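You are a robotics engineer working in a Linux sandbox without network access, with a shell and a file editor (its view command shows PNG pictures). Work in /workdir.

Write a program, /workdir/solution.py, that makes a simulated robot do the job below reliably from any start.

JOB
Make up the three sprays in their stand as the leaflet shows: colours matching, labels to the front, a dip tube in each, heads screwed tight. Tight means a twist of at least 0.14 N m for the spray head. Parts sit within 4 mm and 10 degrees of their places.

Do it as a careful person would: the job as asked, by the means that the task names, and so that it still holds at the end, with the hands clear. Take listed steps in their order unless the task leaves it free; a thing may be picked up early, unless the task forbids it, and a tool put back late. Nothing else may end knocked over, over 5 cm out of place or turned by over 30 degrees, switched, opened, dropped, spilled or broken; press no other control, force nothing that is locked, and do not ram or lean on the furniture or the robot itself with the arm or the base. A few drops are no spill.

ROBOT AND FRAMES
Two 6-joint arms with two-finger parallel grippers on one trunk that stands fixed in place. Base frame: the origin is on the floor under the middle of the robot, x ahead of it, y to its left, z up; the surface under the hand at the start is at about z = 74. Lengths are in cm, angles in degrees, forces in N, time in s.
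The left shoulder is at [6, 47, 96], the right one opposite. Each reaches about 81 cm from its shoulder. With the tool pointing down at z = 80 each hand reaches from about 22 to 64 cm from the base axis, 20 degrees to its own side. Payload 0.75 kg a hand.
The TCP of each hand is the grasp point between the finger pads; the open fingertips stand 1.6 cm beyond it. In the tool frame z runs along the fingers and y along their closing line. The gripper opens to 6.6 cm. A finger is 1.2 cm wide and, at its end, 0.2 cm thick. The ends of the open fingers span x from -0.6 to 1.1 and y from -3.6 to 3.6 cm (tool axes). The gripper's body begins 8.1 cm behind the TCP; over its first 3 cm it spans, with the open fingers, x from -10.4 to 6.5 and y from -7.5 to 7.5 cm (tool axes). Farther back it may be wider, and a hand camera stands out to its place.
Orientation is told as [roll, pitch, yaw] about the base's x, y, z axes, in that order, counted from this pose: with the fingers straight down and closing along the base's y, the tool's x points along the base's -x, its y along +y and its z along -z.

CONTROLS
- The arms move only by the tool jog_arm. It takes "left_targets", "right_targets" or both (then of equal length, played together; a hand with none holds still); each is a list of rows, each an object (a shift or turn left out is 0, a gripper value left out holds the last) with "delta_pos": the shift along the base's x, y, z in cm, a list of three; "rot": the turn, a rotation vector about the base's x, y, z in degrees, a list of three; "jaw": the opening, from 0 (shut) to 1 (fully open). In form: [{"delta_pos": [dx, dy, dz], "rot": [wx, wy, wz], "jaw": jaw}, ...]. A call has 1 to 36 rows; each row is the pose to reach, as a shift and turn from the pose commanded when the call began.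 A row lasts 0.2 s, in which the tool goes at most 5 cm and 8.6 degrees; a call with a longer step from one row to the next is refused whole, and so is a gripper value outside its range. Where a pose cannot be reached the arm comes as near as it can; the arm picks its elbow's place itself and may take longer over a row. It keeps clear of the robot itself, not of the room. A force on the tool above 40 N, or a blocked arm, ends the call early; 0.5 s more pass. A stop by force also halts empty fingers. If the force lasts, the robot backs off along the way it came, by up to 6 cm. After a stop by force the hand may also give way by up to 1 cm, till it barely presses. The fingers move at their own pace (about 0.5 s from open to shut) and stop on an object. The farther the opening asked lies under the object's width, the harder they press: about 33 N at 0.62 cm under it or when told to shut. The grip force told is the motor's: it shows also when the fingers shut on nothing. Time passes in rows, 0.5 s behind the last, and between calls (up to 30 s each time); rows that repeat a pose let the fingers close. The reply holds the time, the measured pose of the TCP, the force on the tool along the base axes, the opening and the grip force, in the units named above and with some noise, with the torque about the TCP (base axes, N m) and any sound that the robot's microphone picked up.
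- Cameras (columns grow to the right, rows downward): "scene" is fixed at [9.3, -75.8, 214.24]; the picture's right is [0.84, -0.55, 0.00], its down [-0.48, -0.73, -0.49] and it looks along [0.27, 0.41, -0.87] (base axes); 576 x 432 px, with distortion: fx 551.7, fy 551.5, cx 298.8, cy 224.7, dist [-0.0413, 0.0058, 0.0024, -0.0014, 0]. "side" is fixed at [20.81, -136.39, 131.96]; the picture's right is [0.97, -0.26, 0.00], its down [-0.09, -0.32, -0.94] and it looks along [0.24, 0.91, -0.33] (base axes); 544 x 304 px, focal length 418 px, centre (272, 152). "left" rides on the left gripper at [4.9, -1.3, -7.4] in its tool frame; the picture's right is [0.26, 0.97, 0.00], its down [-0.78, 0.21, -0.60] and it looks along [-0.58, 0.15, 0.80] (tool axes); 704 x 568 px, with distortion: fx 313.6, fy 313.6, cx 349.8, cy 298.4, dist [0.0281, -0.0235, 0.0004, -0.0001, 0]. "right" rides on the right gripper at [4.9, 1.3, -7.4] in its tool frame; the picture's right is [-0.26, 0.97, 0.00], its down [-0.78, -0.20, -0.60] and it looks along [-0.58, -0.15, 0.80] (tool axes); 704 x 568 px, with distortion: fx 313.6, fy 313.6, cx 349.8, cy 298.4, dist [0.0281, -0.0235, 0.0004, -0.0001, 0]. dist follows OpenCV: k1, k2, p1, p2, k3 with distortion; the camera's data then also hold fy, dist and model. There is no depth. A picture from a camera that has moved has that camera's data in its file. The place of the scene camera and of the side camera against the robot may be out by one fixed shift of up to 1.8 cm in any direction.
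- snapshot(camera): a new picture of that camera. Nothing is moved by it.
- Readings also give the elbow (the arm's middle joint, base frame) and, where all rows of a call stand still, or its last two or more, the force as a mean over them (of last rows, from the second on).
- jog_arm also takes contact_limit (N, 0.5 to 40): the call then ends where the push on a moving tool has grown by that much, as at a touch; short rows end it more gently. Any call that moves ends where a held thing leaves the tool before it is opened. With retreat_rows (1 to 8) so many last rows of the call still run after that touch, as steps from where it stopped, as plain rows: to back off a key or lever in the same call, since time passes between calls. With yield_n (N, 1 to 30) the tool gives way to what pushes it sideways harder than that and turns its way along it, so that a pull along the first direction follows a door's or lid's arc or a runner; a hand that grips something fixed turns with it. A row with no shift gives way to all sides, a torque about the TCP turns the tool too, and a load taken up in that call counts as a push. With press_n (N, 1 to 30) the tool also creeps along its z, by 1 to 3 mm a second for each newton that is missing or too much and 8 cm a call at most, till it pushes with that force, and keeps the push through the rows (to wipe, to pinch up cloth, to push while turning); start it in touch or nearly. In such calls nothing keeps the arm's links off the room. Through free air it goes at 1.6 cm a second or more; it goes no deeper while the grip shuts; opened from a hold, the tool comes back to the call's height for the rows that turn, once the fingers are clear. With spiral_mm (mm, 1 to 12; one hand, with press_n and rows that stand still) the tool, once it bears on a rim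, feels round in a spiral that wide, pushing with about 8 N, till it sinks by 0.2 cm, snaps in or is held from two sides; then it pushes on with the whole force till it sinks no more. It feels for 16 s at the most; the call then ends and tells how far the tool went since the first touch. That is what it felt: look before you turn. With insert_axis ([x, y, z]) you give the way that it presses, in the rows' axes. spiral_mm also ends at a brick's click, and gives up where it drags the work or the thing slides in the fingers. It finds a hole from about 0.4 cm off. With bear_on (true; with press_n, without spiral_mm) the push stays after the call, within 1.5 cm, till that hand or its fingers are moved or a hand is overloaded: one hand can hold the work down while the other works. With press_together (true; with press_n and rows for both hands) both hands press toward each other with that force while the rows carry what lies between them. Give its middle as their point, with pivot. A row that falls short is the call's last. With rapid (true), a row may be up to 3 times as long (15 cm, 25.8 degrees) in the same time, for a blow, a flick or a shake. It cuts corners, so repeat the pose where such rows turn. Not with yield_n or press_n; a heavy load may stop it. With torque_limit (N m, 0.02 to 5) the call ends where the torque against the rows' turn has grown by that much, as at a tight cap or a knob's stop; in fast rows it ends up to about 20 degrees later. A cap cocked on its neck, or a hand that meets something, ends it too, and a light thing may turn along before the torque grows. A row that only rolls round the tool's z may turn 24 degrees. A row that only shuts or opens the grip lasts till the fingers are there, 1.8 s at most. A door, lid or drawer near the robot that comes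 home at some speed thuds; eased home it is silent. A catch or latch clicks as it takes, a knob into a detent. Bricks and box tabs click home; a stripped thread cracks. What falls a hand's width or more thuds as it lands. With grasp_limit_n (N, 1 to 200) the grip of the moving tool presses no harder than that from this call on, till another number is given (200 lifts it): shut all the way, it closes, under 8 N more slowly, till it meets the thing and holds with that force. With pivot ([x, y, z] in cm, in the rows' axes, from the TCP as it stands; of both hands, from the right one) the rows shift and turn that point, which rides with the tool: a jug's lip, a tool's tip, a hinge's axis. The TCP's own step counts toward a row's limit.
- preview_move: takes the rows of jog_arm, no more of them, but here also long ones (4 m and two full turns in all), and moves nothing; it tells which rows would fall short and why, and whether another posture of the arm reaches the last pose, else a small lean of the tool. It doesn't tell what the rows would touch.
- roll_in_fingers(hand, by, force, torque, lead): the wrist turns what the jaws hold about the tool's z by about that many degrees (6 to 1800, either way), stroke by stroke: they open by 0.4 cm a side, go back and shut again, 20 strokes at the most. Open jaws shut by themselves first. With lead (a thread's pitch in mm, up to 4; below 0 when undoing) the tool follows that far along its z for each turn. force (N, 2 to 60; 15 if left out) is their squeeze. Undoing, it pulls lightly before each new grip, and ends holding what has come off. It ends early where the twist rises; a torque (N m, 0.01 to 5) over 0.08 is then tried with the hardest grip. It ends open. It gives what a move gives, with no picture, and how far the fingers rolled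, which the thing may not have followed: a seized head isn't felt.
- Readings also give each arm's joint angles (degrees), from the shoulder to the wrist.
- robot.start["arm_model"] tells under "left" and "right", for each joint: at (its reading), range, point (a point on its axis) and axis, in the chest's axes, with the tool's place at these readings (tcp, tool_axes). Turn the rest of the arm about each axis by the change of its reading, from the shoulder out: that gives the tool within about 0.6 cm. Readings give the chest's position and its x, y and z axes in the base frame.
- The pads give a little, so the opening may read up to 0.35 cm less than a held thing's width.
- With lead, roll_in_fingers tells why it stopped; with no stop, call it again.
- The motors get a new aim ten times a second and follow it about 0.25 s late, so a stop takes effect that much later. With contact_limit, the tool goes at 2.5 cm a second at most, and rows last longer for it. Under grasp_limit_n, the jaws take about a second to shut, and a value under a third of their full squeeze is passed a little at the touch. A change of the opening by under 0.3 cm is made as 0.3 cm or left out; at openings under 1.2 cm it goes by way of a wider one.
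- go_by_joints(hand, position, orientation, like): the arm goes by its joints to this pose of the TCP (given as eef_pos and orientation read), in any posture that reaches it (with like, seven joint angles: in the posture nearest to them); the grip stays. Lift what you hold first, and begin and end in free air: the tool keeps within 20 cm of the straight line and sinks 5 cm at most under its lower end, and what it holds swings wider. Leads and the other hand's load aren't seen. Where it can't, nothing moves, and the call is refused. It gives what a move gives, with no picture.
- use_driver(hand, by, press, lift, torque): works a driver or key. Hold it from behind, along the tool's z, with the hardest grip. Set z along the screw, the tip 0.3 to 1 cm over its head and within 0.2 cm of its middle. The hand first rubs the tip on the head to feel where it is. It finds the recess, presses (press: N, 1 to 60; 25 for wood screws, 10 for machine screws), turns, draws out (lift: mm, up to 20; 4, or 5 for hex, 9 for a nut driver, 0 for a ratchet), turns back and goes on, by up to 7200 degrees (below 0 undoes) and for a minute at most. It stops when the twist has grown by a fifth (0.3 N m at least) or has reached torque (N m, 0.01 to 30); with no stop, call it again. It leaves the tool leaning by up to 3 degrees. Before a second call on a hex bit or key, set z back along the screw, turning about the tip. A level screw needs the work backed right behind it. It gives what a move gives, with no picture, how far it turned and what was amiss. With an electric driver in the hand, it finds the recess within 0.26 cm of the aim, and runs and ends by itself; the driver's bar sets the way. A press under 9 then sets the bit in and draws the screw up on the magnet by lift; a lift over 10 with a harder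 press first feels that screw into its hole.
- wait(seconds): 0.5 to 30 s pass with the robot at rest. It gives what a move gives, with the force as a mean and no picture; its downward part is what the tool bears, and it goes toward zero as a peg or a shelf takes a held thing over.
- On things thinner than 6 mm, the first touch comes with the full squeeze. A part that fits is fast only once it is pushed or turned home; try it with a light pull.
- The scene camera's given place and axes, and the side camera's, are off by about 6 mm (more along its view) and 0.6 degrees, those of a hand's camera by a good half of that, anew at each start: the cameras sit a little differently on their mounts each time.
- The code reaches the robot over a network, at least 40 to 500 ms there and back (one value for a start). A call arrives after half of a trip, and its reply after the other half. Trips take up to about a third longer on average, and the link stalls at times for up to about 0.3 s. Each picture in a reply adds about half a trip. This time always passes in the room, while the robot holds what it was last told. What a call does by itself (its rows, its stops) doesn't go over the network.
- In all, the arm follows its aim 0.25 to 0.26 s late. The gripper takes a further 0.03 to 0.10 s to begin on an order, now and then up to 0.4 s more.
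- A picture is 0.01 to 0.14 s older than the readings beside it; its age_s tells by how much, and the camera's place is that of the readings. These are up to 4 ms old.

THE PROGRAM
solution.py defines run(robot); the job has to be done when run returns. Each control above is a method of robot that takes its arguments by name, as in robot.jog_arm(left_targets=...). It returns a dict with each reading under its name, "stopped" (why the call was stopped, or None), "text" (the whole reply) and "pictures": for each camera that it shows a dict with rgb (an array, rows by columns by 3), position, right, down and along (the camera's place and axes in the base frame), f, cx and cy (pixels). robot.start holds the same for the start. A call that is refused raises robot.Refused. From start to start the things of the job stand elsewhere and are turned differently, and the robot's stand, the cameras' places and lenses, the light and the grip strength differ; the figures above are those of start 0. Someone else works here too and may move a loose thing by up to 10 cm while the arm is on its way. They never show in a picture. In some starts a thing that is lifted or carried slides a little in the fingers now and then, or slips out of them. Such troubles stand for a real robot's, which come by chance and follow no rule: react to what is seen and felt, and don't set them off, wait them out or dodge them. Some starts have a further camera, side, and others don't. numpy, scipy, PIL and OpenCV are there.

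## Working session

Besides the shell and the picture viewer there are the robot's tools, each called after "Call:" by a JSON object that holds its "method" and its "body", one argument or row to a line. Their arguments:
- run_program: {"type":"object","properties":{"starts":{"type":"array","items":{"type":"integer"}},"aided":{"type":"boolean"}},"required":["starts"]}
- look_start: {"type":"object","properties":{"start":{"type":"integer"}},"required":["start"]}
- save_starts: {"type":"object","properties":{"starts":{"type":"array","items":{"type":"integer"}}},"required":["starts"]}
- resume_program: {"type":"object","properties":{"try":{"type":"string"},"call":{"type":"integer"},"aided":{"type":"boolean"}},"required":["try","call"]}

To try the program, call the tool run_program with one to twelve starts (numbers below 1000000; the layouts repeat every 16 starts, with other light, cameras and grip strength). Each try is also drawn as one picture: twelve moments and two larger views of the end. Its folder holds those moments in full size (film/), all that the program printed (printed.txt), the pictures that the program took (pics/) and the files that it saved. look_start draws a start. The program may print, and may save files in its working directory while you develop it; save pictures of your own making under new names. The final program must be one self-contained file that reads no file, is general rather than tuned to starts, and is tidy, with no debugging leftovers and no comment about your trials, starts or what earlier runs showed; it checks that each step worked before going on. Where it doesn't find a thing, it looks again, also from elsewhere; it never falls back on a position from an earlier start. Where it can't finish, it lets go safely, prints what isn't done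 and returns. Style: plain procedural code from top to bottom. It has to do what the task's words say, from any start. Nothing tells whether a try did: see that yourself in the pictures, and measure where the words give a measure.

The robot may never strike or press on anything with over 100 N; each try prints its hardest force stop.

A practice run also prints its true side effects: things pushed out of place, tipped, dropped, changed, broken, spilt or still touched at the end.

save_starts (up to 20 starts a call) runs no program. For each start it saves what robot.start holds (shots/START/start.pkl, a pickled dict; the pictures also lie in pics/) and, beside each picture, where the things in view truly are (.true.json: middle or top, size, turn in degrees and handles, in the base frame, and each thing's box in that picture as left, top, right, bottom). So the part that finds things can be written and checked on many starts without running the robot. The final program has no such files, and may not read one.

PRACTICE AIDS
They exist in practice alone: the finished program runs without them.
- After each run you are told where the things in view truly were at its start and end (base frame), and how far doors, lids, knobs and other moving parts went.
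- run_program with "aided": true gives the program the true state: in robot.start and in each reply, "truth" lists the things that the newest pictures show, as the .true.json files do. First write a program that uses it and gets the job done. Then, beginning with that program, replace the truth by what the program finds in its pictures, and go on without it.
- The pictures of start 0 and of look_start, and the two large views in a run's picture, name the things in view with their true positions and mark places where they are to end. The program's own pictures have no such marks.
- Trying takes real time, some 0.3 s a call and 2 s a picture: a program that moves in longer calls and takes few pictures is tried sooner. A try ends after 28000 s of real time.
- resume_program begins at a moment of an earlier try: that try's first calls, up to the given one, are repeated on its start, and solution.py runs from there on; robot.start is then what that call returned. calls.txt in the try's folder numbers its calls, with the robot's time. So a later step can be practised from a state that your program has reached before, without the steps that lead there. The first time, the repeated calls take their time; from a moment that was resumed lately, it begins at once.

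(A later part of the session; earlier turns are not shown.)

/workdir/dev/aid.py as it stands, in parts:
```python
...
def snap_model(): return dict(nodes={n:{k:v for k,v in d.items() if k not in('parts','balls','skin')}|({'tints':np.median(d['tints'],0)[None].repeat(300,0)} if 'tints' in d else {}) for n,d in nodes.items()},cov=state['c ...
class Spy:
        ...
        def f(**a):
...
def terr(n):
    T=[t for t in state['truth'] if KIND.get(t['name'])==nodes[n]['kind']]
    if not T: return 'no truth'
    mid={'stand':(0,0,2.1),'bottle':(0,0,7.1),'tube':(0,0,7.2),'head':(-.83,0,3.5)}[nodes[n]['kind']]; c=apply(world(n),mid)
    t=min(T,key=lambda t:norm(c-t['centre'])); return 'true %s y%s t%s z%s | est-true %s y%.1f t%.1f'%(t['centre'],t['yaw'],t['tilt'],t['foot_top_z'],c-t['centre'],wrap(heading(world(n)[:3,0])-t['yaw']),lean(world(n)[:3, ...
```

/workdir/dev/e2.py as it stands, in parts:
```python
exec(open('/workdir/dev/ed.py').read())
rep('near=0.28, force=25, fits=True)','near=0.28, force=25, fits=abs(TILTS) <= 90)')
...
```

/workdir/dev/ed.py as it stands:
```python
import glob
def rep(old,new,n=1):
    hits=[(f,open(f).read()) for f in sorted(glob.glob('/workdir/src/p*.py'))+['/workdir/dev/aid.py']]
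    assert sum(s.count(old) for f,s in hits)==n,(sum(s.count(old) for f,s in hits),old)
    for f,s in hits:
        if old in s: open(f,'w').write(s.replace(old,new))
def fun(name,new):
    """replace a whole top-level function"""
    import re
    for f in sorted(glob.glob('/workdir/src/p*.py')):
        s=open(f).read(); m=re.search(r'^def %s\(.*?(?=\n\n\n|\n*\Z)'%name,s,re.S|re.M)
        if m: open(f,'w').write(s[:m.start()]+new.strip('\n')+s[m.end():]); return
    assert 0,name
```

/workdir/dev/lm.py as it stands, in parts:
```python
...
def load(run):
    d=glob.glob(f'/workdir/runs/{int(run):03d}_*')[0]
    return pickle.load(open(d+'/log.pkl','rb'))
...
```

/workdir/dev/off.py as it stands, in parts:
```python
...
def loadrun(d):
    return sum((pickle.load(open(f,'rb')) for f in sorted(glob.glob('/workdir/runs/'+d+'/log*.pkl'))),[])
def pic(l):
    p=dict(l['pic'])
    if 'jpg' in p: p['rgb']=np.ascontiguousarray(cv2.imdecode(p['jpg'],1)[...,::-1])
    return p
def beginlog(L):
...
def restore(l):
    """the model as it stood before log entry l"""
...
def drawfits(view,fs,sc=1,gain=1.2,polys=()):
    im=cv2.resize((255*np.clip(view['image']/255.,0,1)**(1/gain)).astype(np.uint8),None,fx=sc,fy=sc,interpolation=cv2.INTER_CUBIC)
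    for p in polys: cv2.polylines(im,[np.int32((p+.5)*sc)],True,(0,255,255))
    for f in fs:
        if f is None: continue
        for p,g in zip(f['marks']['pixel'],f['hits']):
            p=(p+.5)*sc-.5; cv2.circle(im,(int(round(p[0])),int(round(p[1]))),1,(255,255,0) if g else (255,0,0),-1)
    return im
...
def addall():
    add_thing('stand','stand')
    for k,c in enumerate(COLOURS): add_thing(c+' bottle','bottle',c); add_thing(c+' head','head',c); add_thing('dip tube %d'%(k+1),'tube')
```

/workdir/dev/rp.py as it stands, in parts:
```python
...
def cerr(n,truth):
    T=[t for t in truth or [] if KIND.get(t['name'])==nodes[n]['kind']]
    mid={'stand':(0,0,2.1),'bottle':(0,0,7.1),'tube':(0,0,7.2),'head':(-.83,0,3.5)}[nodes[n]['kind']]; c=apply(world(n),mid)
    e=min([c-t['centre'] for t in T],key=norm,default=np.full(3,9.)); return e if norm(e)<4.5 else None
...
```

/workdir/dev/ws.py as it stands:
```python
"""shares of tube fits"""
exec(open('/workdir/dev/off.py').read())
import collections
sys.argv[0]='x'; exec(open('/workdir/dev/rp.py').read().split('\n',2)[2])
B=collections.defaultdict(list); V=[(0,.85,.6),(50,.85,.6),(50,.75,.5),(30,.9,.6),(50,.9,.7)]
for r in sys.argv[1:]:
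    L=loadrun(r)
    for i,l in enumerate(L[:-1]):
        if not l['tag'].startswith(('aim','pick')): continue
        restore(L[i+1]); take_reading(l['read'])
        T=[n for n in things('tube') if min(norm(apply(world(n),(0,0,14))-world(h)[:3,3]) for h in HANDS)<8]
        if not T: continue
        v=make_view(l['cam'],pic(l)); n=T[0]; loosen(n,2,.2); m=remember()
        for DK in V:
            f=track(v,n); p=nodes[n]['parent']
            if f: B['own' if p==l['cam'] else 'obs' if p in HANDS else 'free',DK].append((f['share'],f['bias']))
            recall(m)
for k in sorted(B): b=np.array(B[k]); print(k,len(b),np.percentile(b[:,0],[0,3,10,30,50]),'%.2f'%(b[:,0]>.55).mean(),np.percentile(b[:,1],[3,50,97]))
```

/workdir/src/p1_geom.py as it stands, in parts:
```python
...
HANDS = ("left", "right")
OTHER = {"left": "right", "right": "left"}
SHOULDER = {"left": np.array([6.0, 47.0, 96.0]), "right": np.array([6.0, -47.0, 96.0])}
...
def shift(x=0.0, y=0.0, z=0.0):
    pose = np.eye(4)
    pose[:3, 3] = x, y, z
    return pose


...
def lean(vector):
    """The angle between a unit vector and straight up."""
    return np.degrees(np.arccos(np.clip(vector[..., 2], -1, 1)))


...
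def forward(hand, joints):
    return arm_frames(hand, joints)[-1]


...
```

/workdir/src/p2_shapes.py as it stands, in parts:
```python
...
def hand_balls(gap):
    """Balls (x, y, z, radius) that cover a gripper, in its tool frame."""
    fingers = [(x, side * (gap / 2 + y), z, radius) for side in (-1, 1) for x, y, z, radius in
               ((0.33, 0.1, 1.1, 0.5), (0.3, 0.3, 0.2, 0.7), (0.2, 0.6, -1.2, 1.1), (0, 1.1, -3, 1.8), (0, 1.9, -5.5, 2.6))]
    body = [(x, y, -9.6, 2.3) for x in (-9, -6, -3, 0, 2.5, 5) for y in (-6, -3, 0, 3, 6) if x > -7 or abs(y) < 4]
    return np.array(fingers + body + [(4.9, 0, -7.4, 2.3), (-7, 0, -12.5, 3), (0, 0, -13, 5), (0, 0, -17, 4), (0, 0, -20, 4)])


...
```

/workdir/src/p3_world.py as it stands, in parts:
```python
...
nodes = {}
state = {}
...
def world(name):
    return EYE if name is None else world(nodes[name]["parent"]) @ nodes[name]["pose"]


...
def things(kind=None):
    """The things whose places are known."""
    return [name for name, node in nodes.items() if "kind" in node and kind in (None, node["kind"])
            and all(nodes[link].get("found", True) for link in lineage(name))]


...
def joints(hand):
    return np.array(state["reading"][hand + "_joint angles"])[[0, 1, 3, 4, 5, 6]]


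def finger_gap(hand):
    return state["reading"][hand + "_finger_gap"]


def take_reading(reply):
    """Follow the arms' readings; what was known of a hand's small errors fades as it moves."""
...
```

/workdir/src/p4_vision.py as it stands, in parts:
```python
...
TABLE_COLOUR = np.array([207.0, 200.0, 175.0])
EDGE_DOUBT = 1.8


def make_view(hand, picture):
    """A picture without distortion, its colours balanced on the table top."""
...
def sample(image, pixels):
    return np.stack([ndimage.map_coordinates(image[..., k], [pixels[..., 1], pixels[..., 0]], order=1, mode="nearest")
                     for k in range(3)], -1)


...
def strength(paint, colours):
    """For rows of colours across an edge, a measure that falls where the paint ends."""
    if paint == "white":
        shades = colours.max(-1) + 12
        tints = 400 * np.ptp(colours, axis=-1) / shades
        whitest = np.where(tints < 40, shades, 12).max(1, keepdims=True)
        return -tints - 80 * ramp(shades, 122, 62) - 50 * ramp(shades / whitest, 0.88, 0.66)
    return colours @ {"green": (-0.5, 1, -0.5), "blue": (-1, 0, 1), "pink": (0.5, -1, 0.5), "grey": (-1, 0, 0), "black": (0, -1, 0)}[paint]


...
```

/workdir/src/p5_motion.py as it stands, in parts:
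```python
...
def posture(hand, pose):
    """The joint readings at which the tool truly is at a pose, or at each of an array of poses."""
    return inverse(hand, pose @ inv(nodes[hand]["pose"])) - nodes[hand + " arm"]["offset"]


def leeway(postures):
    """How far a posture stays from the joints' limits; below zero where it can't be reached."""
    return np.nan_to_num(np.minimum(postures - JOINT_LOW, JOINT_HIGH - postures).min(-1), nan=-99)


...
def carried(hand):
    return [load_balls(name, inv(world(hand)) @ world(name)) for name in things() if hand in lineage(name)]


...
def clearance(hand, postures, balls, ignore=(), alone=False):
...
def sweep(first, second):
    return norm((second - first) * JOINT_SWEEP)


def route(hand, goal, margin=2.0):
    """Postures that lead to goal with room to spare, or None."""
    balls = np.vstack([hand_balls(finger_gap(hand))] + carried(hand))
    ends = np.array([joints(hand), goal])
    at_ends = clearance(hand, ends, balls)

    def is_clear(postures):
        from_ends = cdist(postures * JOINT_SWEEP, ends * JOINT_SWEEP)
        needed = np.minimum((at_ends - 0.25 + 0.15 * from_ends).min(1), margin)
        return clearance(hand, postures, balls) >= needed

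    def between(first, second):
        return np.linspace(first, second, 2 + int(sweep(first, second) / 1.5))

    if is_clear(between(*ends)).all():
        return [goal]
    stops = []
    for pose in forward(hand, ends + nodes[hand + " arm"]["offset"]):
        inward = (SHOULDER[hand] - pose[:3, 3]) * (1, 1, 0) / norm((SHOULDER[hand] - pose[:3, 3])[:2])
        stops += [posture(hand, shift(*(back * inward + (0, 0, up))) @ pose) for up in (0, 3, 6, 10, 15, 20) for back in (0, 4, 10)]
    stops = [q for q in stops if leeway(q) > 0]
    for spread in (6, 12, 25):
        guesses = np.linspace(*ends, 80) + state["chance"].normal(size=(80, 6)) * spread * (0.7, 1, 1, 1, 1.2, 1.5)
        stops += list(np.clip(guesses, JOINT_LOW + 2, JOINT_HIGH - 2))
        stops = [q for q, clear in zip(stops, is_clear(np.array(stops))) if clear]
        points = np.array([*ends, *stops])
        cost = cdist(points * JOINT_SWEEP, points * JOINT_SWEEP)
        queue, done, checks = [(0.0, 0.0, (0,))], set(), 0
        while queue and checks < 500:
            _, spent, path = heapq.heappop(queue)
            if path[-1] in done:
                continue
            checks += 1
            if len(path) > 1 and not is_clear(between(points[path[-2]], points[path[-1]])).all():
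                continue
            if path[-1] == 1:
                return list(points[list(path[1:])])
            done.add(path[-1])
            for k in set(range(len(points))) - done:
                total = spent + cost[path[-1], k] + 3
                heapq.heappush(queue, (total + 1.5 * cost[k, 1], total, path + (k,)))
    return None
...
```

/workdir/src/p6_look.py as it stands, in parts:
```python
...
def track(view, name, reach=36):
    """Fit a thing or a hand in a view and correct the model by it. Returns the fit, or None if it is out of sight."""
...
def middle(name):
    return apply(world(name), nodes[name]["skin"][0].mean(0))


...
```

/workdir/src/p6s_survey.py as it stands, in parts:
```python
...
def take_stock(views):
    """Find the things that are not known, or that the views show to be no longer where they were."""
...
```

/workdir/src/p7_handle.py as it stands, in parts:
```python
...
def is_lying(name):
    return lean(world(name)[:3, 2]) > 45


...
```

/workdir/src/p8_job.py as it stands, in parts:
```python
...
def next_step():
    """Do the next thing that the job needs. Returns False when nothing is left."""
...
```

```bash
cd /workdir && cat > /tmp/m.py <<'E'
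import sys
sys.argv[0]='x'; exec(open('/workdir/dev/mock.py').read())
_route=route
def route(hand,goal,margin=2.):
    r=_route(hand,goal,margin)
    if r is None:
        balls = np.vstack([hand_balls(finger_gap(hand))] + carried(hand)); E=np.array([joints(hand),goal])
        print('NOROUTE',hand,[f.name for f in traceback.extract_stack()[1:-1]],E,clearance(hand,E,balls),clearance(hand,E,balls,alone=True),world(hand)[:3],world(OTHER[hand])[:3],clearance(hand,np.linspace(*E,25),balls),sep='\n')
        pickle.dump((dict(model=snap_model(),read=state['reading']),hand,goal),open('/tmp/nr_%d.pkl'%k,'wb'))
    return r
def note(*a): pass
k=int(sys.argv[1])
restore(pickle.load(open('/workdir/dev/w_%d.pkl'%k,'rb'))); state['looks']=0
try:
    while next_step(): pass
except Trouble as e: print(e)
E
export OMP_NUM_THREADS=1; python3 /tmp/m.py 3 > /tmp/o1 & python3 /tmp/m.py 8 >/tmp/o2; wait; cat /tmp/o1 /tmp/o2; cat dev/d6.py dev/d7.py
```

```text
NOROUTE
left
['next_step', 'carry', 'place', 'twist', 'park', 'travel']
[[101.18  33.11  78.13 -60.18  86.49  95.82]
 [  1.19 -26.33 115.71  -3.06  90.24  -2.01]]
[ 7.56 11.43]
[ 9.47 11.43]
[[-0.51  0.14  0.85 14.47]
 [ 0.26  0.97 -0.   -1.64]
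 [-0.82  0.22 -0.52 96.69]]
[[-0.13  0.99  0.   32.51]
 [ 0.99  0.13 -0.   -1.69]
 [-0.    0.   -1.   93.88]]
[ 7.56  4.73  2.21  0.43 -1.56 -4.17 -4.32 -3.7  -1.4   0.81  2.93  5.21  7.72 10.29 11.52 11.55 11.57 11.59 11.59 11.58 11.57 11.55 11.52 11.48 11.43]
no clear way for the left hand
NOROUTE
left
['next_step', 'carry', 'place', 'lower', 'travel']
[[19.51 18.34 89.61  3.33 72.24  2.39]
 [48.19 39.56 61.15  3.37 79.68 97.38]]
[1.67 1.6 ]
[1.67 1.6 ]
[[-0.93  0.36  0.   46.77]
 [ 0.36  0.93 -0.   31.05]
 [-0.    0.   -1.   93.19]]
[[ -1.   0.   0.  28.]
 [  0.   1.  -0. -47.]
 [ -0.  -0.  -1. 106.]]
[ 1.67  2.02  1.91  1.61  1.38  1.19  1.1   0.08 -0.94 -1.87 -2.14 -2.38 -1.98 -2.61 -1.93 -1.28 -0.62  0.46  1.7   2.6   2.41  2.21  2.01  1.81  1.6 ]
no clear way for the left hand
exec(open('/workdir/dev/d3.py').read())
ims=[]
for s in map(int,sys.argv[2:]):
    L,V=loadviews(s); o=[]
    for n in [n for n in nodes if 'kind' in nodes[n]]:
        find(n,V)
        if nodes[n]['kind'] in('stand','bottle'):
            if nodes[n]['front']<0: flip(n)
            o.append('%s %.1f %s %s'%(n[:5],nodes[n]['front'],[float(v) for v in nodes[n]['votes'] if v],terr(n).split()[-2]))
    print(s,' | '.join(o)); chart(V)
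    im=np.dstack([state['heights']*9,state['bare']*160,(state['heights']>0)*120]).clip(0,255).astype(np.uint8)
    im=cv2.resize(im,None,fx=4,fy=4,interpolation=cv2.INTER_NEAREST)
    for t in state['truth']:
        c=apply(shift(*t['centre'])@turn(2,t['yaw']),np.array([(1,1,0),(1,-1,0),(-1,-1,0),(-1,1,0)])*t['size']/2)
        cv2.polylines(im,[np.int32((c[:,1::-1]-CELLS[0,1::-1]+.5)*4)],True,(255,255,255))
    ims.append(im[::-1,::-1])
    pickle.dump(dict(mem=remember(),bare=state['bare'],heights=state['heights'],truth=state['truth']),open('/workdir/dev/w_%d.pkl'%(s%16),'wb'))
pickle.dump(ims,open('/tmp/ims%s.pkl'%sys.argv[1],'wb'))
exec(open('/workdir/dev/off.py').read())
for a in sys.argv[1:]:
    L=loadrun(a); beginlog(L); V=[]; T=[]
    for l in L[:8]:
        take_reading(l['read']); v=make_view(l['cam'],pic(l)); V.append(v); T+=l['truth'] or []
        if nodes[l['cam']].get('sightings',0)<3: r=track(v,l['cam']); nodes[l['cam']]['sightings']=nodes[l['cam']].get('sightings',0)+1
    addall(); t0=time.time(); take_stock(V); print(a,len(things()),'%.1f'%(time.time()-t0),'overreach %.1f'%overreach(*stand_place()))
    pickle.dump(dict(model=snap_model(),read=state['reading'],truth=T),open('/workdir/dev/w_%d.pkl'%(int(a.split('start')[1])%16),'wb'))
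```

```bash
cd /workdir && cat > /tmp/e.py <<'E'
exec(open('/workdir/dev/ed.py').read())
rep('''    def between(first, second):
        return np.linspace(first, second, 2 + int(sweep(first, second) / 1.5))

    if is_clear(between(*ends)).all():''','''    def is_open(first, second):
        between = np.linspace(first, second, 2 + int(sweep(first, second) / 1.5))
        return is_clear(between[::6]).all() and is_clear(between).all()

    if is_open(*ends):''')
rep('''    for spread in (6, 12, 25):
        guesses = np.linspace(*ends, 80) + state["chance"].normal(size=(80, 6)) * spread * (0.7, 1, 1, 1, 1.2, 1.5)
''','''    for count, spread in ((25, 8), (50, 15), (80, 30)):
        guesses = np.linspace(*ends, count) + state["chance"].normal(size=(count, 6)) * spread * (0.7, 1, 1, 1, 1.2, 1.5)
''')
rep("checks < 500","checks < 2500")
rep("not is_clear(between(points[path[-2]], points[path[-1]])).all():","not is_open(points[path[-2]], points[path[-1]]):")
E
python3 /tmp/e.py; cat > /tmp/m2.py <<'E'
exec(open('/workdir/dev/off.py').read())
for k in (3,8):
    l,h,g=pickle.load(open('/tmp/nr_%d.pkl'%k,'rb')); restore(l)
    for i in range(5):
        t=time.time(); r=route(h,g); print(k,r and (len(r),sum(sweep(a,b) for a,b in zip([joints(h)]+r,r)),sweep(joints(h),g)),time.time()-t)
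E
python3 /tmp/m2.py; cat > dev/sv.py <<'E'
"""first surveys of logged runs against the truth"""
exec(open('/workdir/dev/off.py').read())
sys.argv[0]='x'; exec(open('/workdir/dev/rp.py').read().split('\n',2)[2])
for a in sys.argv[1:]:
    L=loadrun(a); L=[l for l in L if l['cam'] in HANDS]; beginlog(L); V=[]; T=[]
    for l in L[:8]:
        take_reading(l['read']); v=make_view(l['cam'],pic(l)); V.append(v); T+=l['truth'] or []
        if nodes[l['cam']].get('sightings',0)<3: r=track(v,l['cam']); nodes[l['cam']]['sightings']=nodes[l['cam']].get('sightings',0)+1
    addall(); t0=time.time(); take_stock(V); state['truth']=T
    E={n:cerr(n,T) for n in things()}
    print(a,len(things()),'%.0fs'%(time.time()-t0),' '.join('%s%s%s'%(n.split()[-1][0],'??' if e is None else '%.1f'%norm(e),'' if 'tube' in n or is_lying(n) else '/%.0f'%float(terr(n).split()[-2][1:])) for n,e in E.items()))
E
export OMP_NUM_THREADS=1; python3 dev/sv.py $(cd runs; ls -d 021_*) > /tmp/o1 & python3 dev/sv.py $(cd runs; ls -d 015_*) > /tmp/o2; wait; cat /tmp/o1 /tmp/o2
```

```text
3 (3, np.float64(131.08565509808662), np.float64(110.28932926114074)) 1.003772497177124
3 (3, np.float64(124.38351066127379), np.float64(110.28932926114074)) 1.207296371459961
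3 (3, np.float64(131.08565509808662), np.float64(110.28932926114074)) 1.1093971729278564
3 (3, np.float64(131.08565509808662), np.float64(110.28932926114074)) 1.0171947479248047
3 (3, np.float64(131.08565509808662), np.float64(110.28932926114074)) 1.1068224906921387
8 None 1.1482717990875244
8 None 1.3418259620666504
8 (2, np.float64(77.86891863282628), np.float64(40.47227421575235)) 1.0400984287261963
8 (4, np.float64(72.23498551028504), np.float64(40.47227421575235)) 0.6909589767456055
8 (3, np.float64(72.19596079478211), np.float64(40.47227421575235)) 0.6445353031158447
021_start60 9 14s s0.6/-0 b0.6/4 h0.6/-0 10.8 b0.8/-4 h0.5/-0 20.7 b0.6/-1 h0.5/-0
021_start61 10 15s s0.4/-1 b0.4/-1 h0.7/-1 10.6 b0.6/-2 h0.5/-1 20.6 b0.5/-2 h0.7/-1 30.6
021_start62 10 15s s0.4/0 b0.3/-0 h0.6/-0 10.3 b0.1/-0 h0.6/-0 20.1 b0.2/1 h0.5/-0 30.0
021_start63 10 15s s0.6/0 b0.5/0 h0.6/-0 10.7 b0.6/-1 h0.6/-0 20.7 b0.6/2 h0.6/-0 30.6
021_start67 10 15s s0.4/0 b0.2/0 h0.7/1 10.1 b0.2 h0.6/0 20.3 b0.2/-0 h0.7/1 30.1
021_start68 10 14s s1.3/0 b1.2/2 h1.4/-0 11.0 b1.1/0 h1.3/-0 21.1 b1.2/0 h1.4/-0 31.3
021_start69 10 15s s0.3/0 b0.4 h0.5/-0 10.5 b0.4/2 h0.5/-0 20.5 b0.3/-2 h0.5/-0 30.3
021_start70 10 13s s0.2/0 b0.3 h0.1/0 10.4 b0.2/0 h0.1/0 20.1 b0.3/1 h0.2/0 30.4
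021_start73 10 15s s0.3/0 b0.1/-1 h0.3/-0 10.2 b0.3 h0.2/-0 20.3 b0.3 h0.3/0 30.3
021_start74 10 15s s0.6/-1 b0.6 h0.4/-0 10.6 b0.7/-0 h0.4/-0 20.7 b0.6/-1 h0.4/-0 30.8
021_start85 10 15s s0.3/0 b0.4 h0.4/0 10.5 b0.4/-0 h0.4/-0 20.3 b0.4/-1 h0.4/0 30.5
021_start89 10 16s s0.3/0 b0.2/-1 h0.3/0 10.3 b0.2 h0.3/-0 20.4 b0.2 h0.3/0 30.3
015_start32 10 15s s0.4/-0 b0.2/-3 h0.8/-0 10.2 b0.1/-1 h0.7/-0 20.3 b0.1/-0 h0.8/-0 30.2
015_start33 10 14s s0.1/-0 b0.2/-3 h0.1/0 10.2 b0.3/-1 h0.2/0 20.3 b0.3/2 h0.2/0 30.3
015_start34 10 14s s0.4/1 b0.3/1 h1.1/0 10.2 b0.1/4 h0.9/1 20.1 b0.2/2 h0.9/1 30.4
015_start35 10 15s s0.5/0 b0.3/0 h0.8/1 10.3 b0.2 h0.6/0 20.1 b0.2/-0 h0.7/1 30.1
015_start36 10 15s s1.1/0 b1.0/-1 h1.4/-0 10.8 b0.9/0 h1.3/0 21.1 b1.0/-2 h1.3/-0 30.9
015_start37 10 14s s0.2/0 b0.4 h0.2/0 10.3 b0.4/1 h0.2/0 20.4 b0.3/-2 h0.2/0 30.4
015_start38 10 14s s0.2/1 b0.3 h0.2/1 10.5 b0.4/-1 h0.2/0 20.5 b0.4/-0 h0.2/0 30.2
015_start39 10 12s s0.3/0 b0.2/0 h0.5/0 10.3 b0.3/-5 h0.5/0 20.3 b0.3/2 h0.4/0 30.3
015_start40 10 15s s0.5/-1 b0.3/-2 h0.9/-1 10.4 b0.2/-1 h0.7/-1 20.4 b0.3/3 h0.9/-1 30.5
015_start41 10 14s s0.2/0 b0.1/-0 h0.4/-0 10.2 b0.2 h0.3/-0 20.3 b0.2 h0.3/-0 30.3
015_start42 10 15s s0.7/-1 b0.6 h0.4/-0 10.8 b0.7/-1 h0.5/-1 20.7 b0.8/1 h0.5/-0 30.8
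015_start43 10 16s s1.2/0 b0.9/-0 h1.3/1 10.8 b0.7/2 h1.3/0 20.8 b0.8/2 h1.4/1 31.0
```

```bash
cd /workdir && cat > /tmp/m2.py <<'E'
exec(open('/workdir/dev/off.py').read())
l,hand,g=pickle.load(open('/tmp/nr_8.pkl','rb')); restore(l)
print({n:middle(n) for n in things()})
balls = np.vstack([hand_balls(finger_gap(hand))] + carried(hand))
for pose in forward(hand,np.array([joints(hand),g])):
    inward = (SHOULDER[hand] - pose[:3, 3]) * (1, 1, 0) / norm((SHOULDER[hand] - pose[:3, 3])[:2]); print(pose[:3,3])
    Q=np.array([posture(hand, shift(*(back * inward + (0, 0, up))) @ pose) for up in (0, 3, 6, 10, 15, 20) for back in (0, 4, 10)])
    print(leeway(Q)); print(clearance(hand,np.nan_to_num(Q),balls))
E
python3 /tmp/m2.py; cat > /tmp/f.py <<'E'
exec(open('/workdir/dev/off.py').read())
_s=support
def support(name,views,reach=36):
    o=[]
    for view in views:
        take_reading(view["reading"]); r=track(view,name,reach); o.append(r and r['good']*(r['surprise']<6)-r['missed'])
    if 'tube' in name and reach>9: print(name,middle(name),'%.0f'%lean(world(name)[:3,2]),[x and float(x) for x in o])
    return sum(x or 0 for x in o)
L=loadrun(sys.argv[1]); L=[l for l in L if l['cam'] in HANDS]; beginlog(L); V=[]
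for l in L[:8]:
    take_reading(l['read']); v=make_view(l['cam'],pic(l)); V.append(v)
    if nodes[l['cam']].get('sightings',0)<3: r=track(v,l['cam']); nodes[l['cam']]['sightings']=nodes[l['cam']].get('sightings',0)+1
addall(); take_stock(V); print([t['centre'] for t in L[2]['truth'] if 'tube' in t['name']])
ims=[]
for v in V[:4]:
    take_reading(v['reading']); ims.append(drawfits(v,[track(v,n) for n in things('tube')])[::-1,::-1])
cv2.imwrite('/workdir/m.png',np.vstack([np.hstack(ims[:2]),np.hstack(ims[2:])])[...,::-1])
E
python3 /tmp/f.py 021_start60; head -3 runs/021_start60/notes.txt | cut -c1-200
```

```text
{'stand': array([40.34, -8.42, 75.49]), 'blue bottle': array([45.33, 18.28, 80.78]), 'blue head': array([ 41.64, -44.14,  79.82]), 'dip tube 1': array([53.2 , 18.38, 84.24]), 'green bottle': array([38.62, 34.58, 80.77]), 'green head': array([ 46.07, -29.57,  79.82]), 'dip tube 2': array([51.4 , 32.89, 84.24]), 'pink bottle': array([46.56, 31.14, 85.35]), 'pink head': array([ 45.74, -37.43,  79.84]), 'dip tube 3': array([52.12, 25.42, 84.24])}
[46.74 31.39 93.37]
[49.82 51.49 46.14 44.99 48.19 49.73 39.67 42.77 45.51 32.27 35.39 37.95 22.24 25.75 28.42 10.41 15.2  18.56]
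[ 1.84 -1.8  -2.44  1.83 -1.8  -2.44  1.93 -1.49 -1.51  2.63  0.71  0.54  6.21  5.59  5.54 10.78 10.58 10.51]
[40.52  6.66 89.77]
[ 28.6   37.23  48.16  27.93  38.84  50.28  22.97  39.42  46.25  13.83  32.16  39.17 -10.77  21.69  29.81 -99.     2.06  19.53]
[ 1.71  1.71  1.71  4.71  4.71  4.71  6.52  5.59  6.52  7.85  5.81  6.75  9.    7.25  8.04 11.5  10.21 11.09]
dip tube 1 [54.07 31.48 84.23] 0 [12.5, 6.0, 28.0, 5.5, None, None, None]
dip tube 1 [53.38 16.92 84.23] 0 [1.5, 13.0, 8.0, 20.0, None, None, None]
dip tube 1 [53.38 16.92 84.23] 0 [1.5, 6.5, 25.0, 20.0, None, None, None]
dip tube 1 [54.1  31.47 84.23] 0 [4.5, 40.0, 29.5, 5.5, None, None, None]
dip tube 1 [61.71 32.24 75.04] 86 [-25.5, -15.5, -16.0, -14.0, None, None, None]
dip tube 2 [53.37 16.9  84.23] 0 [1.5, 11.0, 6.5, 20.0, None, None, None]
dip tube 2 [53.36 16.87 84.23] 0 [1.5, 7.5, 24.0, 21.5, None, None, None]
dip tube 2 [61.57 18.12 75.06] 86 [-20.5, -12.5, -11.5, -14.0, None, None, None]
dip tube 3 [53.43 23.92 84.23] 0 [5.5, 3.0, -2.5, None, None, None, None]
dip tube 3 [53.43 23.93 84.23] 0 [5.5, -4.0, 12.0, None, None, None, None]
dip tube 3 [53.51 55.94 75.07] 86 [-15.0, 4.0, None, None, None, None, None]
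[[53.6, 32.1, 82.0], [53.0, 24.6, 82.0], [52.8, 17.3, 82.0], [47.7, 25.1, 77.0]]
c27 t38 TROUBLE the dip tube 3 is not to be seen
Traceback (most recent call last):
  File "solution.py", line 1814, in work
```

View /workdir/m.png

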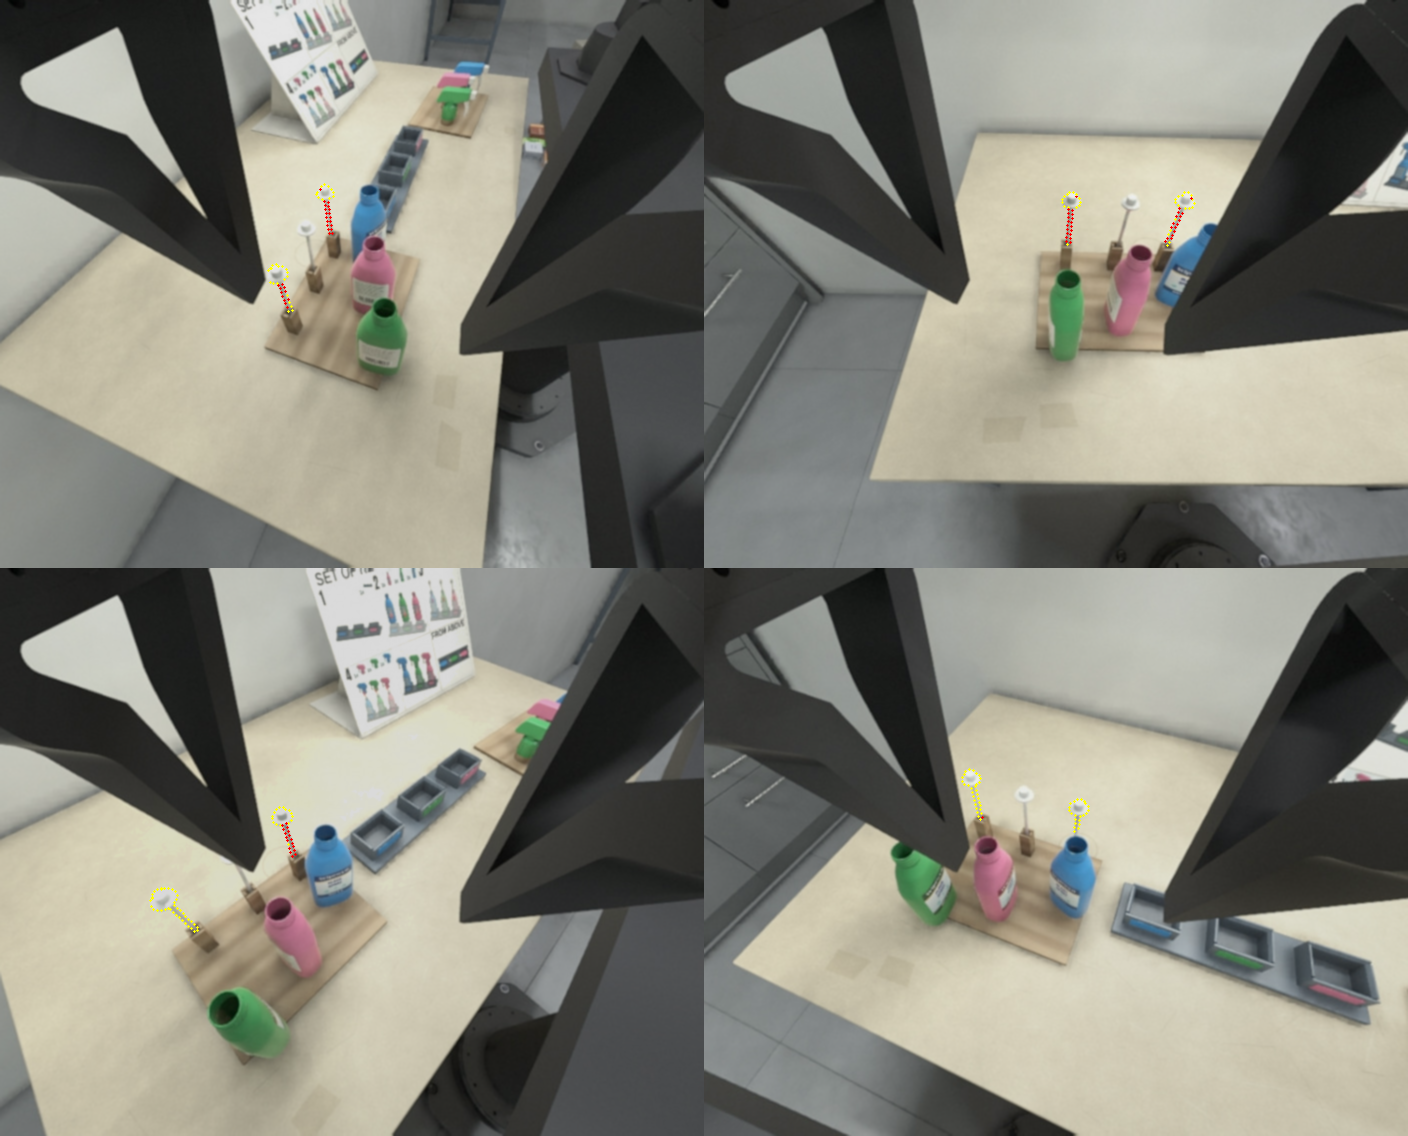

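```bash
cd /workdir && cat >> /tmp/f.py <<'E'
for v in V[:3]:
    take_reading(v['reading']); f=track(v,'dip tube 1'); m=f['marks']; k=np.flatnonzero(m['part']==3)[5]
    c=sample(v['image'],m['pixel'][k]+np.arange(-7,6.)[:,None]*m['normal'][k]); print(c.T.round()); print(strength('white',c[None]).round())
E
python3 /tmp/f.py 021_start60 | tail -12
```

```text
[[203. 195. 178. 156. 148. 154. 168. 178. 184. 186. 186. 186. 185.]
 [196. 188. 172. 152. 143. 149. 160. 168. 170. 169. 167. 166. 165.]
 [172. 165. 150. 132. 125. 131. 138. 142. 142. 138. 135. 133. 132.]]
[[ -58.  -58.  -59.  -58.  -56.  -57.  -66.  -75.  -86.  -96. -103. -106. -107.]]
[[206. 205. 202. 190. 166. 146. 145. 165. 187. 200. 203. 204. 205.]
 [198. 197. 194. 182. 159. 139. 140. 159. 182. 193. 197. 197. 197.]
 [169. 168. 166. 157. 138. 122. 122. 138. 156. 165. 167. 168. 168.]]
[[-69. -68. -67. -65. -62. -61. -60. -60. -62. -65. -67. -68. -68.]]
[[207. 196. 177. 166. 164. 168. 182. 197. 207. 209. 210. 211. 211.]
 [204. 192. 173. 162. 160. 164. 177. 192. 202. 204. 206. 208. 206.]
 [175. 167. 154. 147. 147. 150. 159. 170. 175. 175. 176. 176. 176.]]
[[-59. -56. -49. -42. -38. -40. -46. -53. -59. -61. -62. -62. -63.]]
```

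```bash
cd /workdir && cat > /tmp/e.py <<'E'
exec(open('/workdir/dev/ed.py').read())
rep("tints = 400 * np.ptp(colours, axis=-1) / shades\n","tints = 400 * np.ptp(colours, axis=-1) / (ndimage.maximum_filter1d(shades, DK) if DK > 0 else ndimage.grey_closing(shades, (1, -DK)))\n")
rep("EDGE_DOUBT = 1.8\n","EDGE_DOUBT = 1.8\nDK = int(__import__('os').environ.get('DK',1))\n")
E
python3 /tmp/e.py; sed -i 's/V=\[(0,.85.*/V=[1,9,-9,-15]/; s/f\[.bias.\]/f["weakest"]/' dev/ws.py; export OMP_NUM_THREADS=1; python3 dev/ws.py 021_start6{0,2,3,8,9} >/tmp/o1 & python3 dev/ws.py 021_start{61,70,73,74,85,89} > /tmp/o2; wait; cat /tmp/o1 /tmp/o2; sed -i '/^for v in V\[:3\]/,$d' /tmp/f.py; DK=9 python3 /tmp/f.py 021_start60 > /tmp/o1 & DK=-9 python3 /tmp/f.py 021_start60; wait; cat /tmp/o1
```

```text
('free', -15) 82 [0.62 0.74 0.84 0.92 0.97] 1.00 [0.35 0.88 1.  ]
('free', -9) 82 [0.62 0.74 0.8  0.91 0.96] 1.00 [0.29 0.86 1.  ]
('free', 1) 82 [0.62 0.74 0.79 0.89 0.96] 1.00 [0.27 0.84 1.  ]
('free', 9) 82 [0.67 0.74 0.83 0.94 0.97] 1.00 [0.35 0.88 1.  ]
('obs', -15) 78 [0.   0.16 0.61 0.83 0.91] 0.91 [0.02 0.36 1.  ]
('obs', -9) 78 [0.   0.15 0.63 0.83 0.91] 0.91 [0.02 0.36 1.  ]
('obs', 1) 78 [0.   0.15 0.63 0.82 0.91] 0.91 [0.03 0.38 1.  ]
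('obs', 9) 78 [0.   0.14 0.6  0.81 0.91] 0.91 [0.02 0.4  1.  ]
('own', -15) 121 [0.46 0.82 0.83 0.87 0.94] 0.98 [0.09 0.68 1.  ]
('own', -9) 121 [0.41 0.77 0.82 0.86 0.94] 0.98 [0.11 0.79 1.  ]
('own', 1) 121 [0.4  0.75 0.82 0.86 0.93] 0.98 [0.11 0.7  1.  ]
('own', 9) 121 [0.45 0.82 0.83 0.87 0.93] 0.98 [0.11 0.71 1.  ]
('free', -15) 75 [0.8  0.84 0.88 0.94 0.98] 1.00 [0.5 0.9 1. ]
('free', -9) 75 [0.78 0.84 0.86 0.92 0.97] 1.00 [0.43 0.9  1.  ]
('free', 1) 75 [0.78 0.82 0.84 0.91 0.97] 1.00 [0.25 0.89 1.  ]
('free', 9) 75 [0.83 0.85 0.9  0.93 0.98] 1.00 [0.51 0.92 1.  ]
('obs', -15) 73 [0.   0.06 0.14 0.38 0.7 ] 0.58 [0.   0.22 0.93]
('obs', -9) 73 [0.   0.06 0.14 0.37 0.69] 0.58 [0.   0.3  0.93]
('obs', 1) 73 [0.   0.07 0.15 0.39 0.7 ] 0.58 [0.  0.2 0.9]
('obs', 9) 73 [0.   0.06 0.13 0.39 0.68] 0.58 [0.   0.18 0.94]
('own', -15) 123 [0.45 0.68 0.79 0.91 0.97] 0.99 [0.05 0.88 1.  ]
('own', -9) 123 [0.48 0.67 0.76 0.91 0.97] 0.99 [0.05 0.86 1.  ]
('own', 1) 123 [0.45 0.67 0.75 0.91 0.97] 0.99 [0.05 0.84 1.  ]
('own', 9) 123 [0.54 0.68 0.78 0.9  0.97] 0.98 [0.05 0.88 1.  ]
dip tube 1 [54.08 31.51 84.23] 1 [24.5, 30.0, 29.5, 5.5, None, None, None]
dip tube 1 [53.34 16.87 84.23] 0 [6.0, 27.5, 12.5, 18.5, None, None, None]
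dip tube 1 [53.34 16.87 84.23] 0 [4.5, 11.0, 25.0, 20.0, None, None, None]
dip tube 1 [54.1  31.51 84.23] 0 [28.5, 38.5, 31.0, 5.5, None, None, None]
dip tube 1 [61.57 18.18 75.06] 86 [-20.0, -10.0, -11.5, -15.0, None, None, None]
dip tube 2 [53.33 16.84 84.23] 0 [4.5, 13.5, 24.0, 20.0, None, None, None]
dip tube 2 [53.34 16.86 84.23] 0 [6.0, 26.5, 12.5, 20.0, None, None, None]
dip tube 2 [61.61 18.15 75.06] 86 [-20.0, -10.0, -11.5, -15.0, None, None, None]
dip tube 2 [64.29  9.9  75.09] 86 [-15.0, -7.0, -21.0, -18.5, None, -10.0, None]
dip tube 2 [ 19.56 -41.15  75.02] 86 [None, None, None, -8.5, 5.5, None, None]
dip tube 3 [53.44 23.94 84.23] 0 [17.5, 16.5, -1.5, None, None, None, None]
dip tube 3 [53.44 23.95 84.23] 0 [17.5, np.float64(0.0), 19.5, None, None, None, None]
dip tube 3 [50.83 56.16 75.06] 86 [-17.5, -10.5, None, None, None, None, None]
[[53.6, 32.1, 82.0], [53.0, 24.6, 82.0], [52.8, 17.3, 82.0], [47.7, 25.1, 77.0]]
dip tube 1 [54.07 31.52 84.23] 0 [24.0, 28.5, 29.5, 5.5, None, None, None]
dip tube 1 [53.32 16.88 84.23] 0 [6.0, 15.0, 24.0, 20.0, None, None, None]
dip tube 1 [54.08 31.51 84.22] 0 [30.5, 36.5, 29.5, 4.0, None, None, None]
dip tube 1 [53.34 16.86 84.23] 0 [7.5, 26.5, 12.5, 20.0, None, None, None]
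dip tube 1 [61.46 18.16 75.06] 86 [-20.5, -11.5, -11.5, -14.0, None, None, None]
dip tube 2 [53.33 16.87 84.23] 0 [7.5, 28.0, 12.5, 20.0, None, None, None]
dip tube 2 [53.31 16.86 84.23] 0 [9.0, 15.0, 23.0, 20.0, None, None, None]
dip tube 2 [61.59 18.15 75.06] 86 [-20.0, -8.5, -11.5, -15.5, None, None, None]
dip tube 2 [62.97 10.46 75.05] 86 [-8.0, -1.0, -17.5, -18.5, None, -8.0, None]
dip tube 3 [53.44 23.94 84.23] 0 [17.5, 2.5, 18.0, None, None, None, None]
dip tube 3 [53.43 23.95 84.23] 0 [17.5, 18.0, -0.5, None, None, None, None]
[[53.6, 32.1, 82.0], [53.0, 24.6, 82.0], [52.8, 17.3, 82.0], [47.7, 25.1, 77.0]]
```

```bash
cd /workdir && cat > /tmp/e.py <<'E'
exec(open('/workdir/dev/ed.py').read())
rep("(ndimage.maximum_filter1d(shades, DK) if DK > 0 else ndimage.grey_closing(shades, (1, -DK)))","ndimage.maximum_filter1d(shades, 9)")
rep("DK = int(__import__('os').environ.get('DK',1))\n","")
rep("0.15 * from_ends).min(1), margin)","0.15 * np.maximum(from_ends - grace, 0)).min(1), margin)")
rep('''    at_ends = clearance(hand, ends, balls)
''','''    at_ends, grace = clearance(hand, ends, balls), 0
''')
rep("for count, spread in ((25, 8), (50, 15), (80, 30)):","for count, spread, grace in ((25, 8, 0), (50, 15, 8), (80, 30, 16)):")
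rep('"""Postures that lead to goal with room to spare, or None."""','"""Postures that lead to goal with room to spare, or None. Near the ends, the room that these have is enough."""')
E
python3 /tmp/e.py; cat > /tmp/m2.py <<'E'
exec(open('/workdir/dev/off.py').read())
for k in (8,):
    l,h,g=pickle.load(open('/tmp/nr_%d.pkl'%k,'rb')); restore(l)
    for i in range(5):
        t=time.time(); r=route(h,g); print(k,r and (len(r),sum(sweep(a,b) for a,b in zip([joints(h)]+r,r)),sweep(joints(h),g)),time.time()-t)
E
python3 /tmp/m2.py; cat > dev/rs.py <<'E'
"""python3 dev/rs.py run first last name : redo a later survey"""
exec(open('/workdir/dev/off.py').read())
if os.environ.get('X'): exec(os.environ['X'])
N=sys.argv[4]
def support(name,views,reach=36):
    o=[]
    for view in views:
        take_reading(view["reading"]); r=track(view,name,reach); o.append(r and r['good']*(r['surprise']<6)-r['missed'])
    if name==N and len(views)>1 and not nodes[name]['parent']: print(name,middle(name),'%.0f'%lean(world(name)[:3,2]),[x and float(x) for x in o])
    return sum(x or 0 for x in o)
L=loadrun(sys.argv[1]); a,b=int(sys.argv[2]),int(sys.argv[3]); restore(L[a]); V=[]; T=[]
for l in L[a:b+1]:
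    assert l['tag'].startswith('survey'),l['tag']
    take_reading(l['read']); V.append(make_view(l['cam'],pic(l))); T+=l['truth'] or []
take_stock(V); state['truth']=T; print(things(),N in things() and terr(N))
ims=[]
for v in V:
    take_reading(v['reading']); ims.append(cv2.resize(drawfits(v,[track(v,N)] if N in things() else [])[::-1,::-1],None,fx=.75,fy=.75,interpolation=cv2.INTER_AREA))
while len(ims)%3: ims.append(ims[0]*0)
cv2.imwrite('/workdir/m.png',np.vstack([np.hstack(ims[k:k+3]) for k in range(0,len(ims),3)])[...,::-1])
E
python3 dev/rs.py 021_start67 51 58 'green bottle'; X='RESTS["bottle"]+=[(shift(z=4.2)@turn(0,90),12,1.2)]' python3 dev/rs.py 021_start67 51 58 'green bottle'
```

```text
8 (3, np.float64(67.43617751182018), np.float64(40.47227421575235)) 0.44916677474975586
8 (3, np.float64(69.18814622755926), np.float64(40.47227421575235)) 0.46636033058166504
8 (2, np.float64(53.616588121181486), np.float64(40.47227421575235)) 0.3122982978820801
8 (2, np.float64(62.46664739467698), np.float64(40.47227421575235)) 0.36710643768310547
8 (3, np.float64(60.92154967470021), np.float64(40.47227421575235)) 0.45361971855163574
green bottle [34.96  6.73 76.17] 90 [10.0, 27.5, 24.5, -4.0, None, None, -11.0]
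green bottle [34.94  6.76 76.1 ] 90 [3.5, 24.5, 29.5, -4.0, None, None, -11.0]
green bottle [34.83  7.36 76.14] 91 [-11.0, 2.5, 24.5, -5.5, None, None, -9.0]
green bottle [34.95  6.67 76.17] 90 [24.5, 27.5, 20.5, -4.0, None, None, -13.0]
green bottle [34.95  7.59 76.16] 90 [-3.0, None, None, -22.5, -17.5, 6.5, 20.0]
['stand', 'blue bottle', 'blue head', 'dip tube 1', 'green bottle', 'green head', 'dip tube 2', 'pink bottle', 'pink head', 'dip tube 3'] true [34.5, 6.8, 78.6] y-168.0 t64 z[73.7, 83.5] | est-true [ 0.7  -1.02 -2.43] y2.1 t89.8
green bottle [34.6   7.72 78.15] 65 [26.5, 58.0, 55.5, 11.5, None, None, 72.0]
green bottle [34.58  7.72 78.27] 66 [28.5, 58.0, 93.0, 11.5, None, None, 68.5]
green bottle [34.59  7.57 78.17] 70 [22.0, 52.0, 93.0, -4.0, None, None, 22.5]
green bottle [34.62  7.66 78.31] 67 [58.0, 57.0, 93.0, 11.5, None, None, 43.5]
green bottle [34.96  6.73 76.17] 90 [10.0, 27.5, 24.5, -4.0, None, None, -11.0]
['stand', 'blue bottle', 'blue head', 'dip tube 1', 'green bottle', 'green head', 'dip tube 2', 'pink bottle', 'pink head', 'dip tube 3'] true [34.5, 6.8, 78.6] y-168.0 t64 z[73.7, 83.5] | est-true [0.28 0.04 0.08] y0.3 t65.7
```

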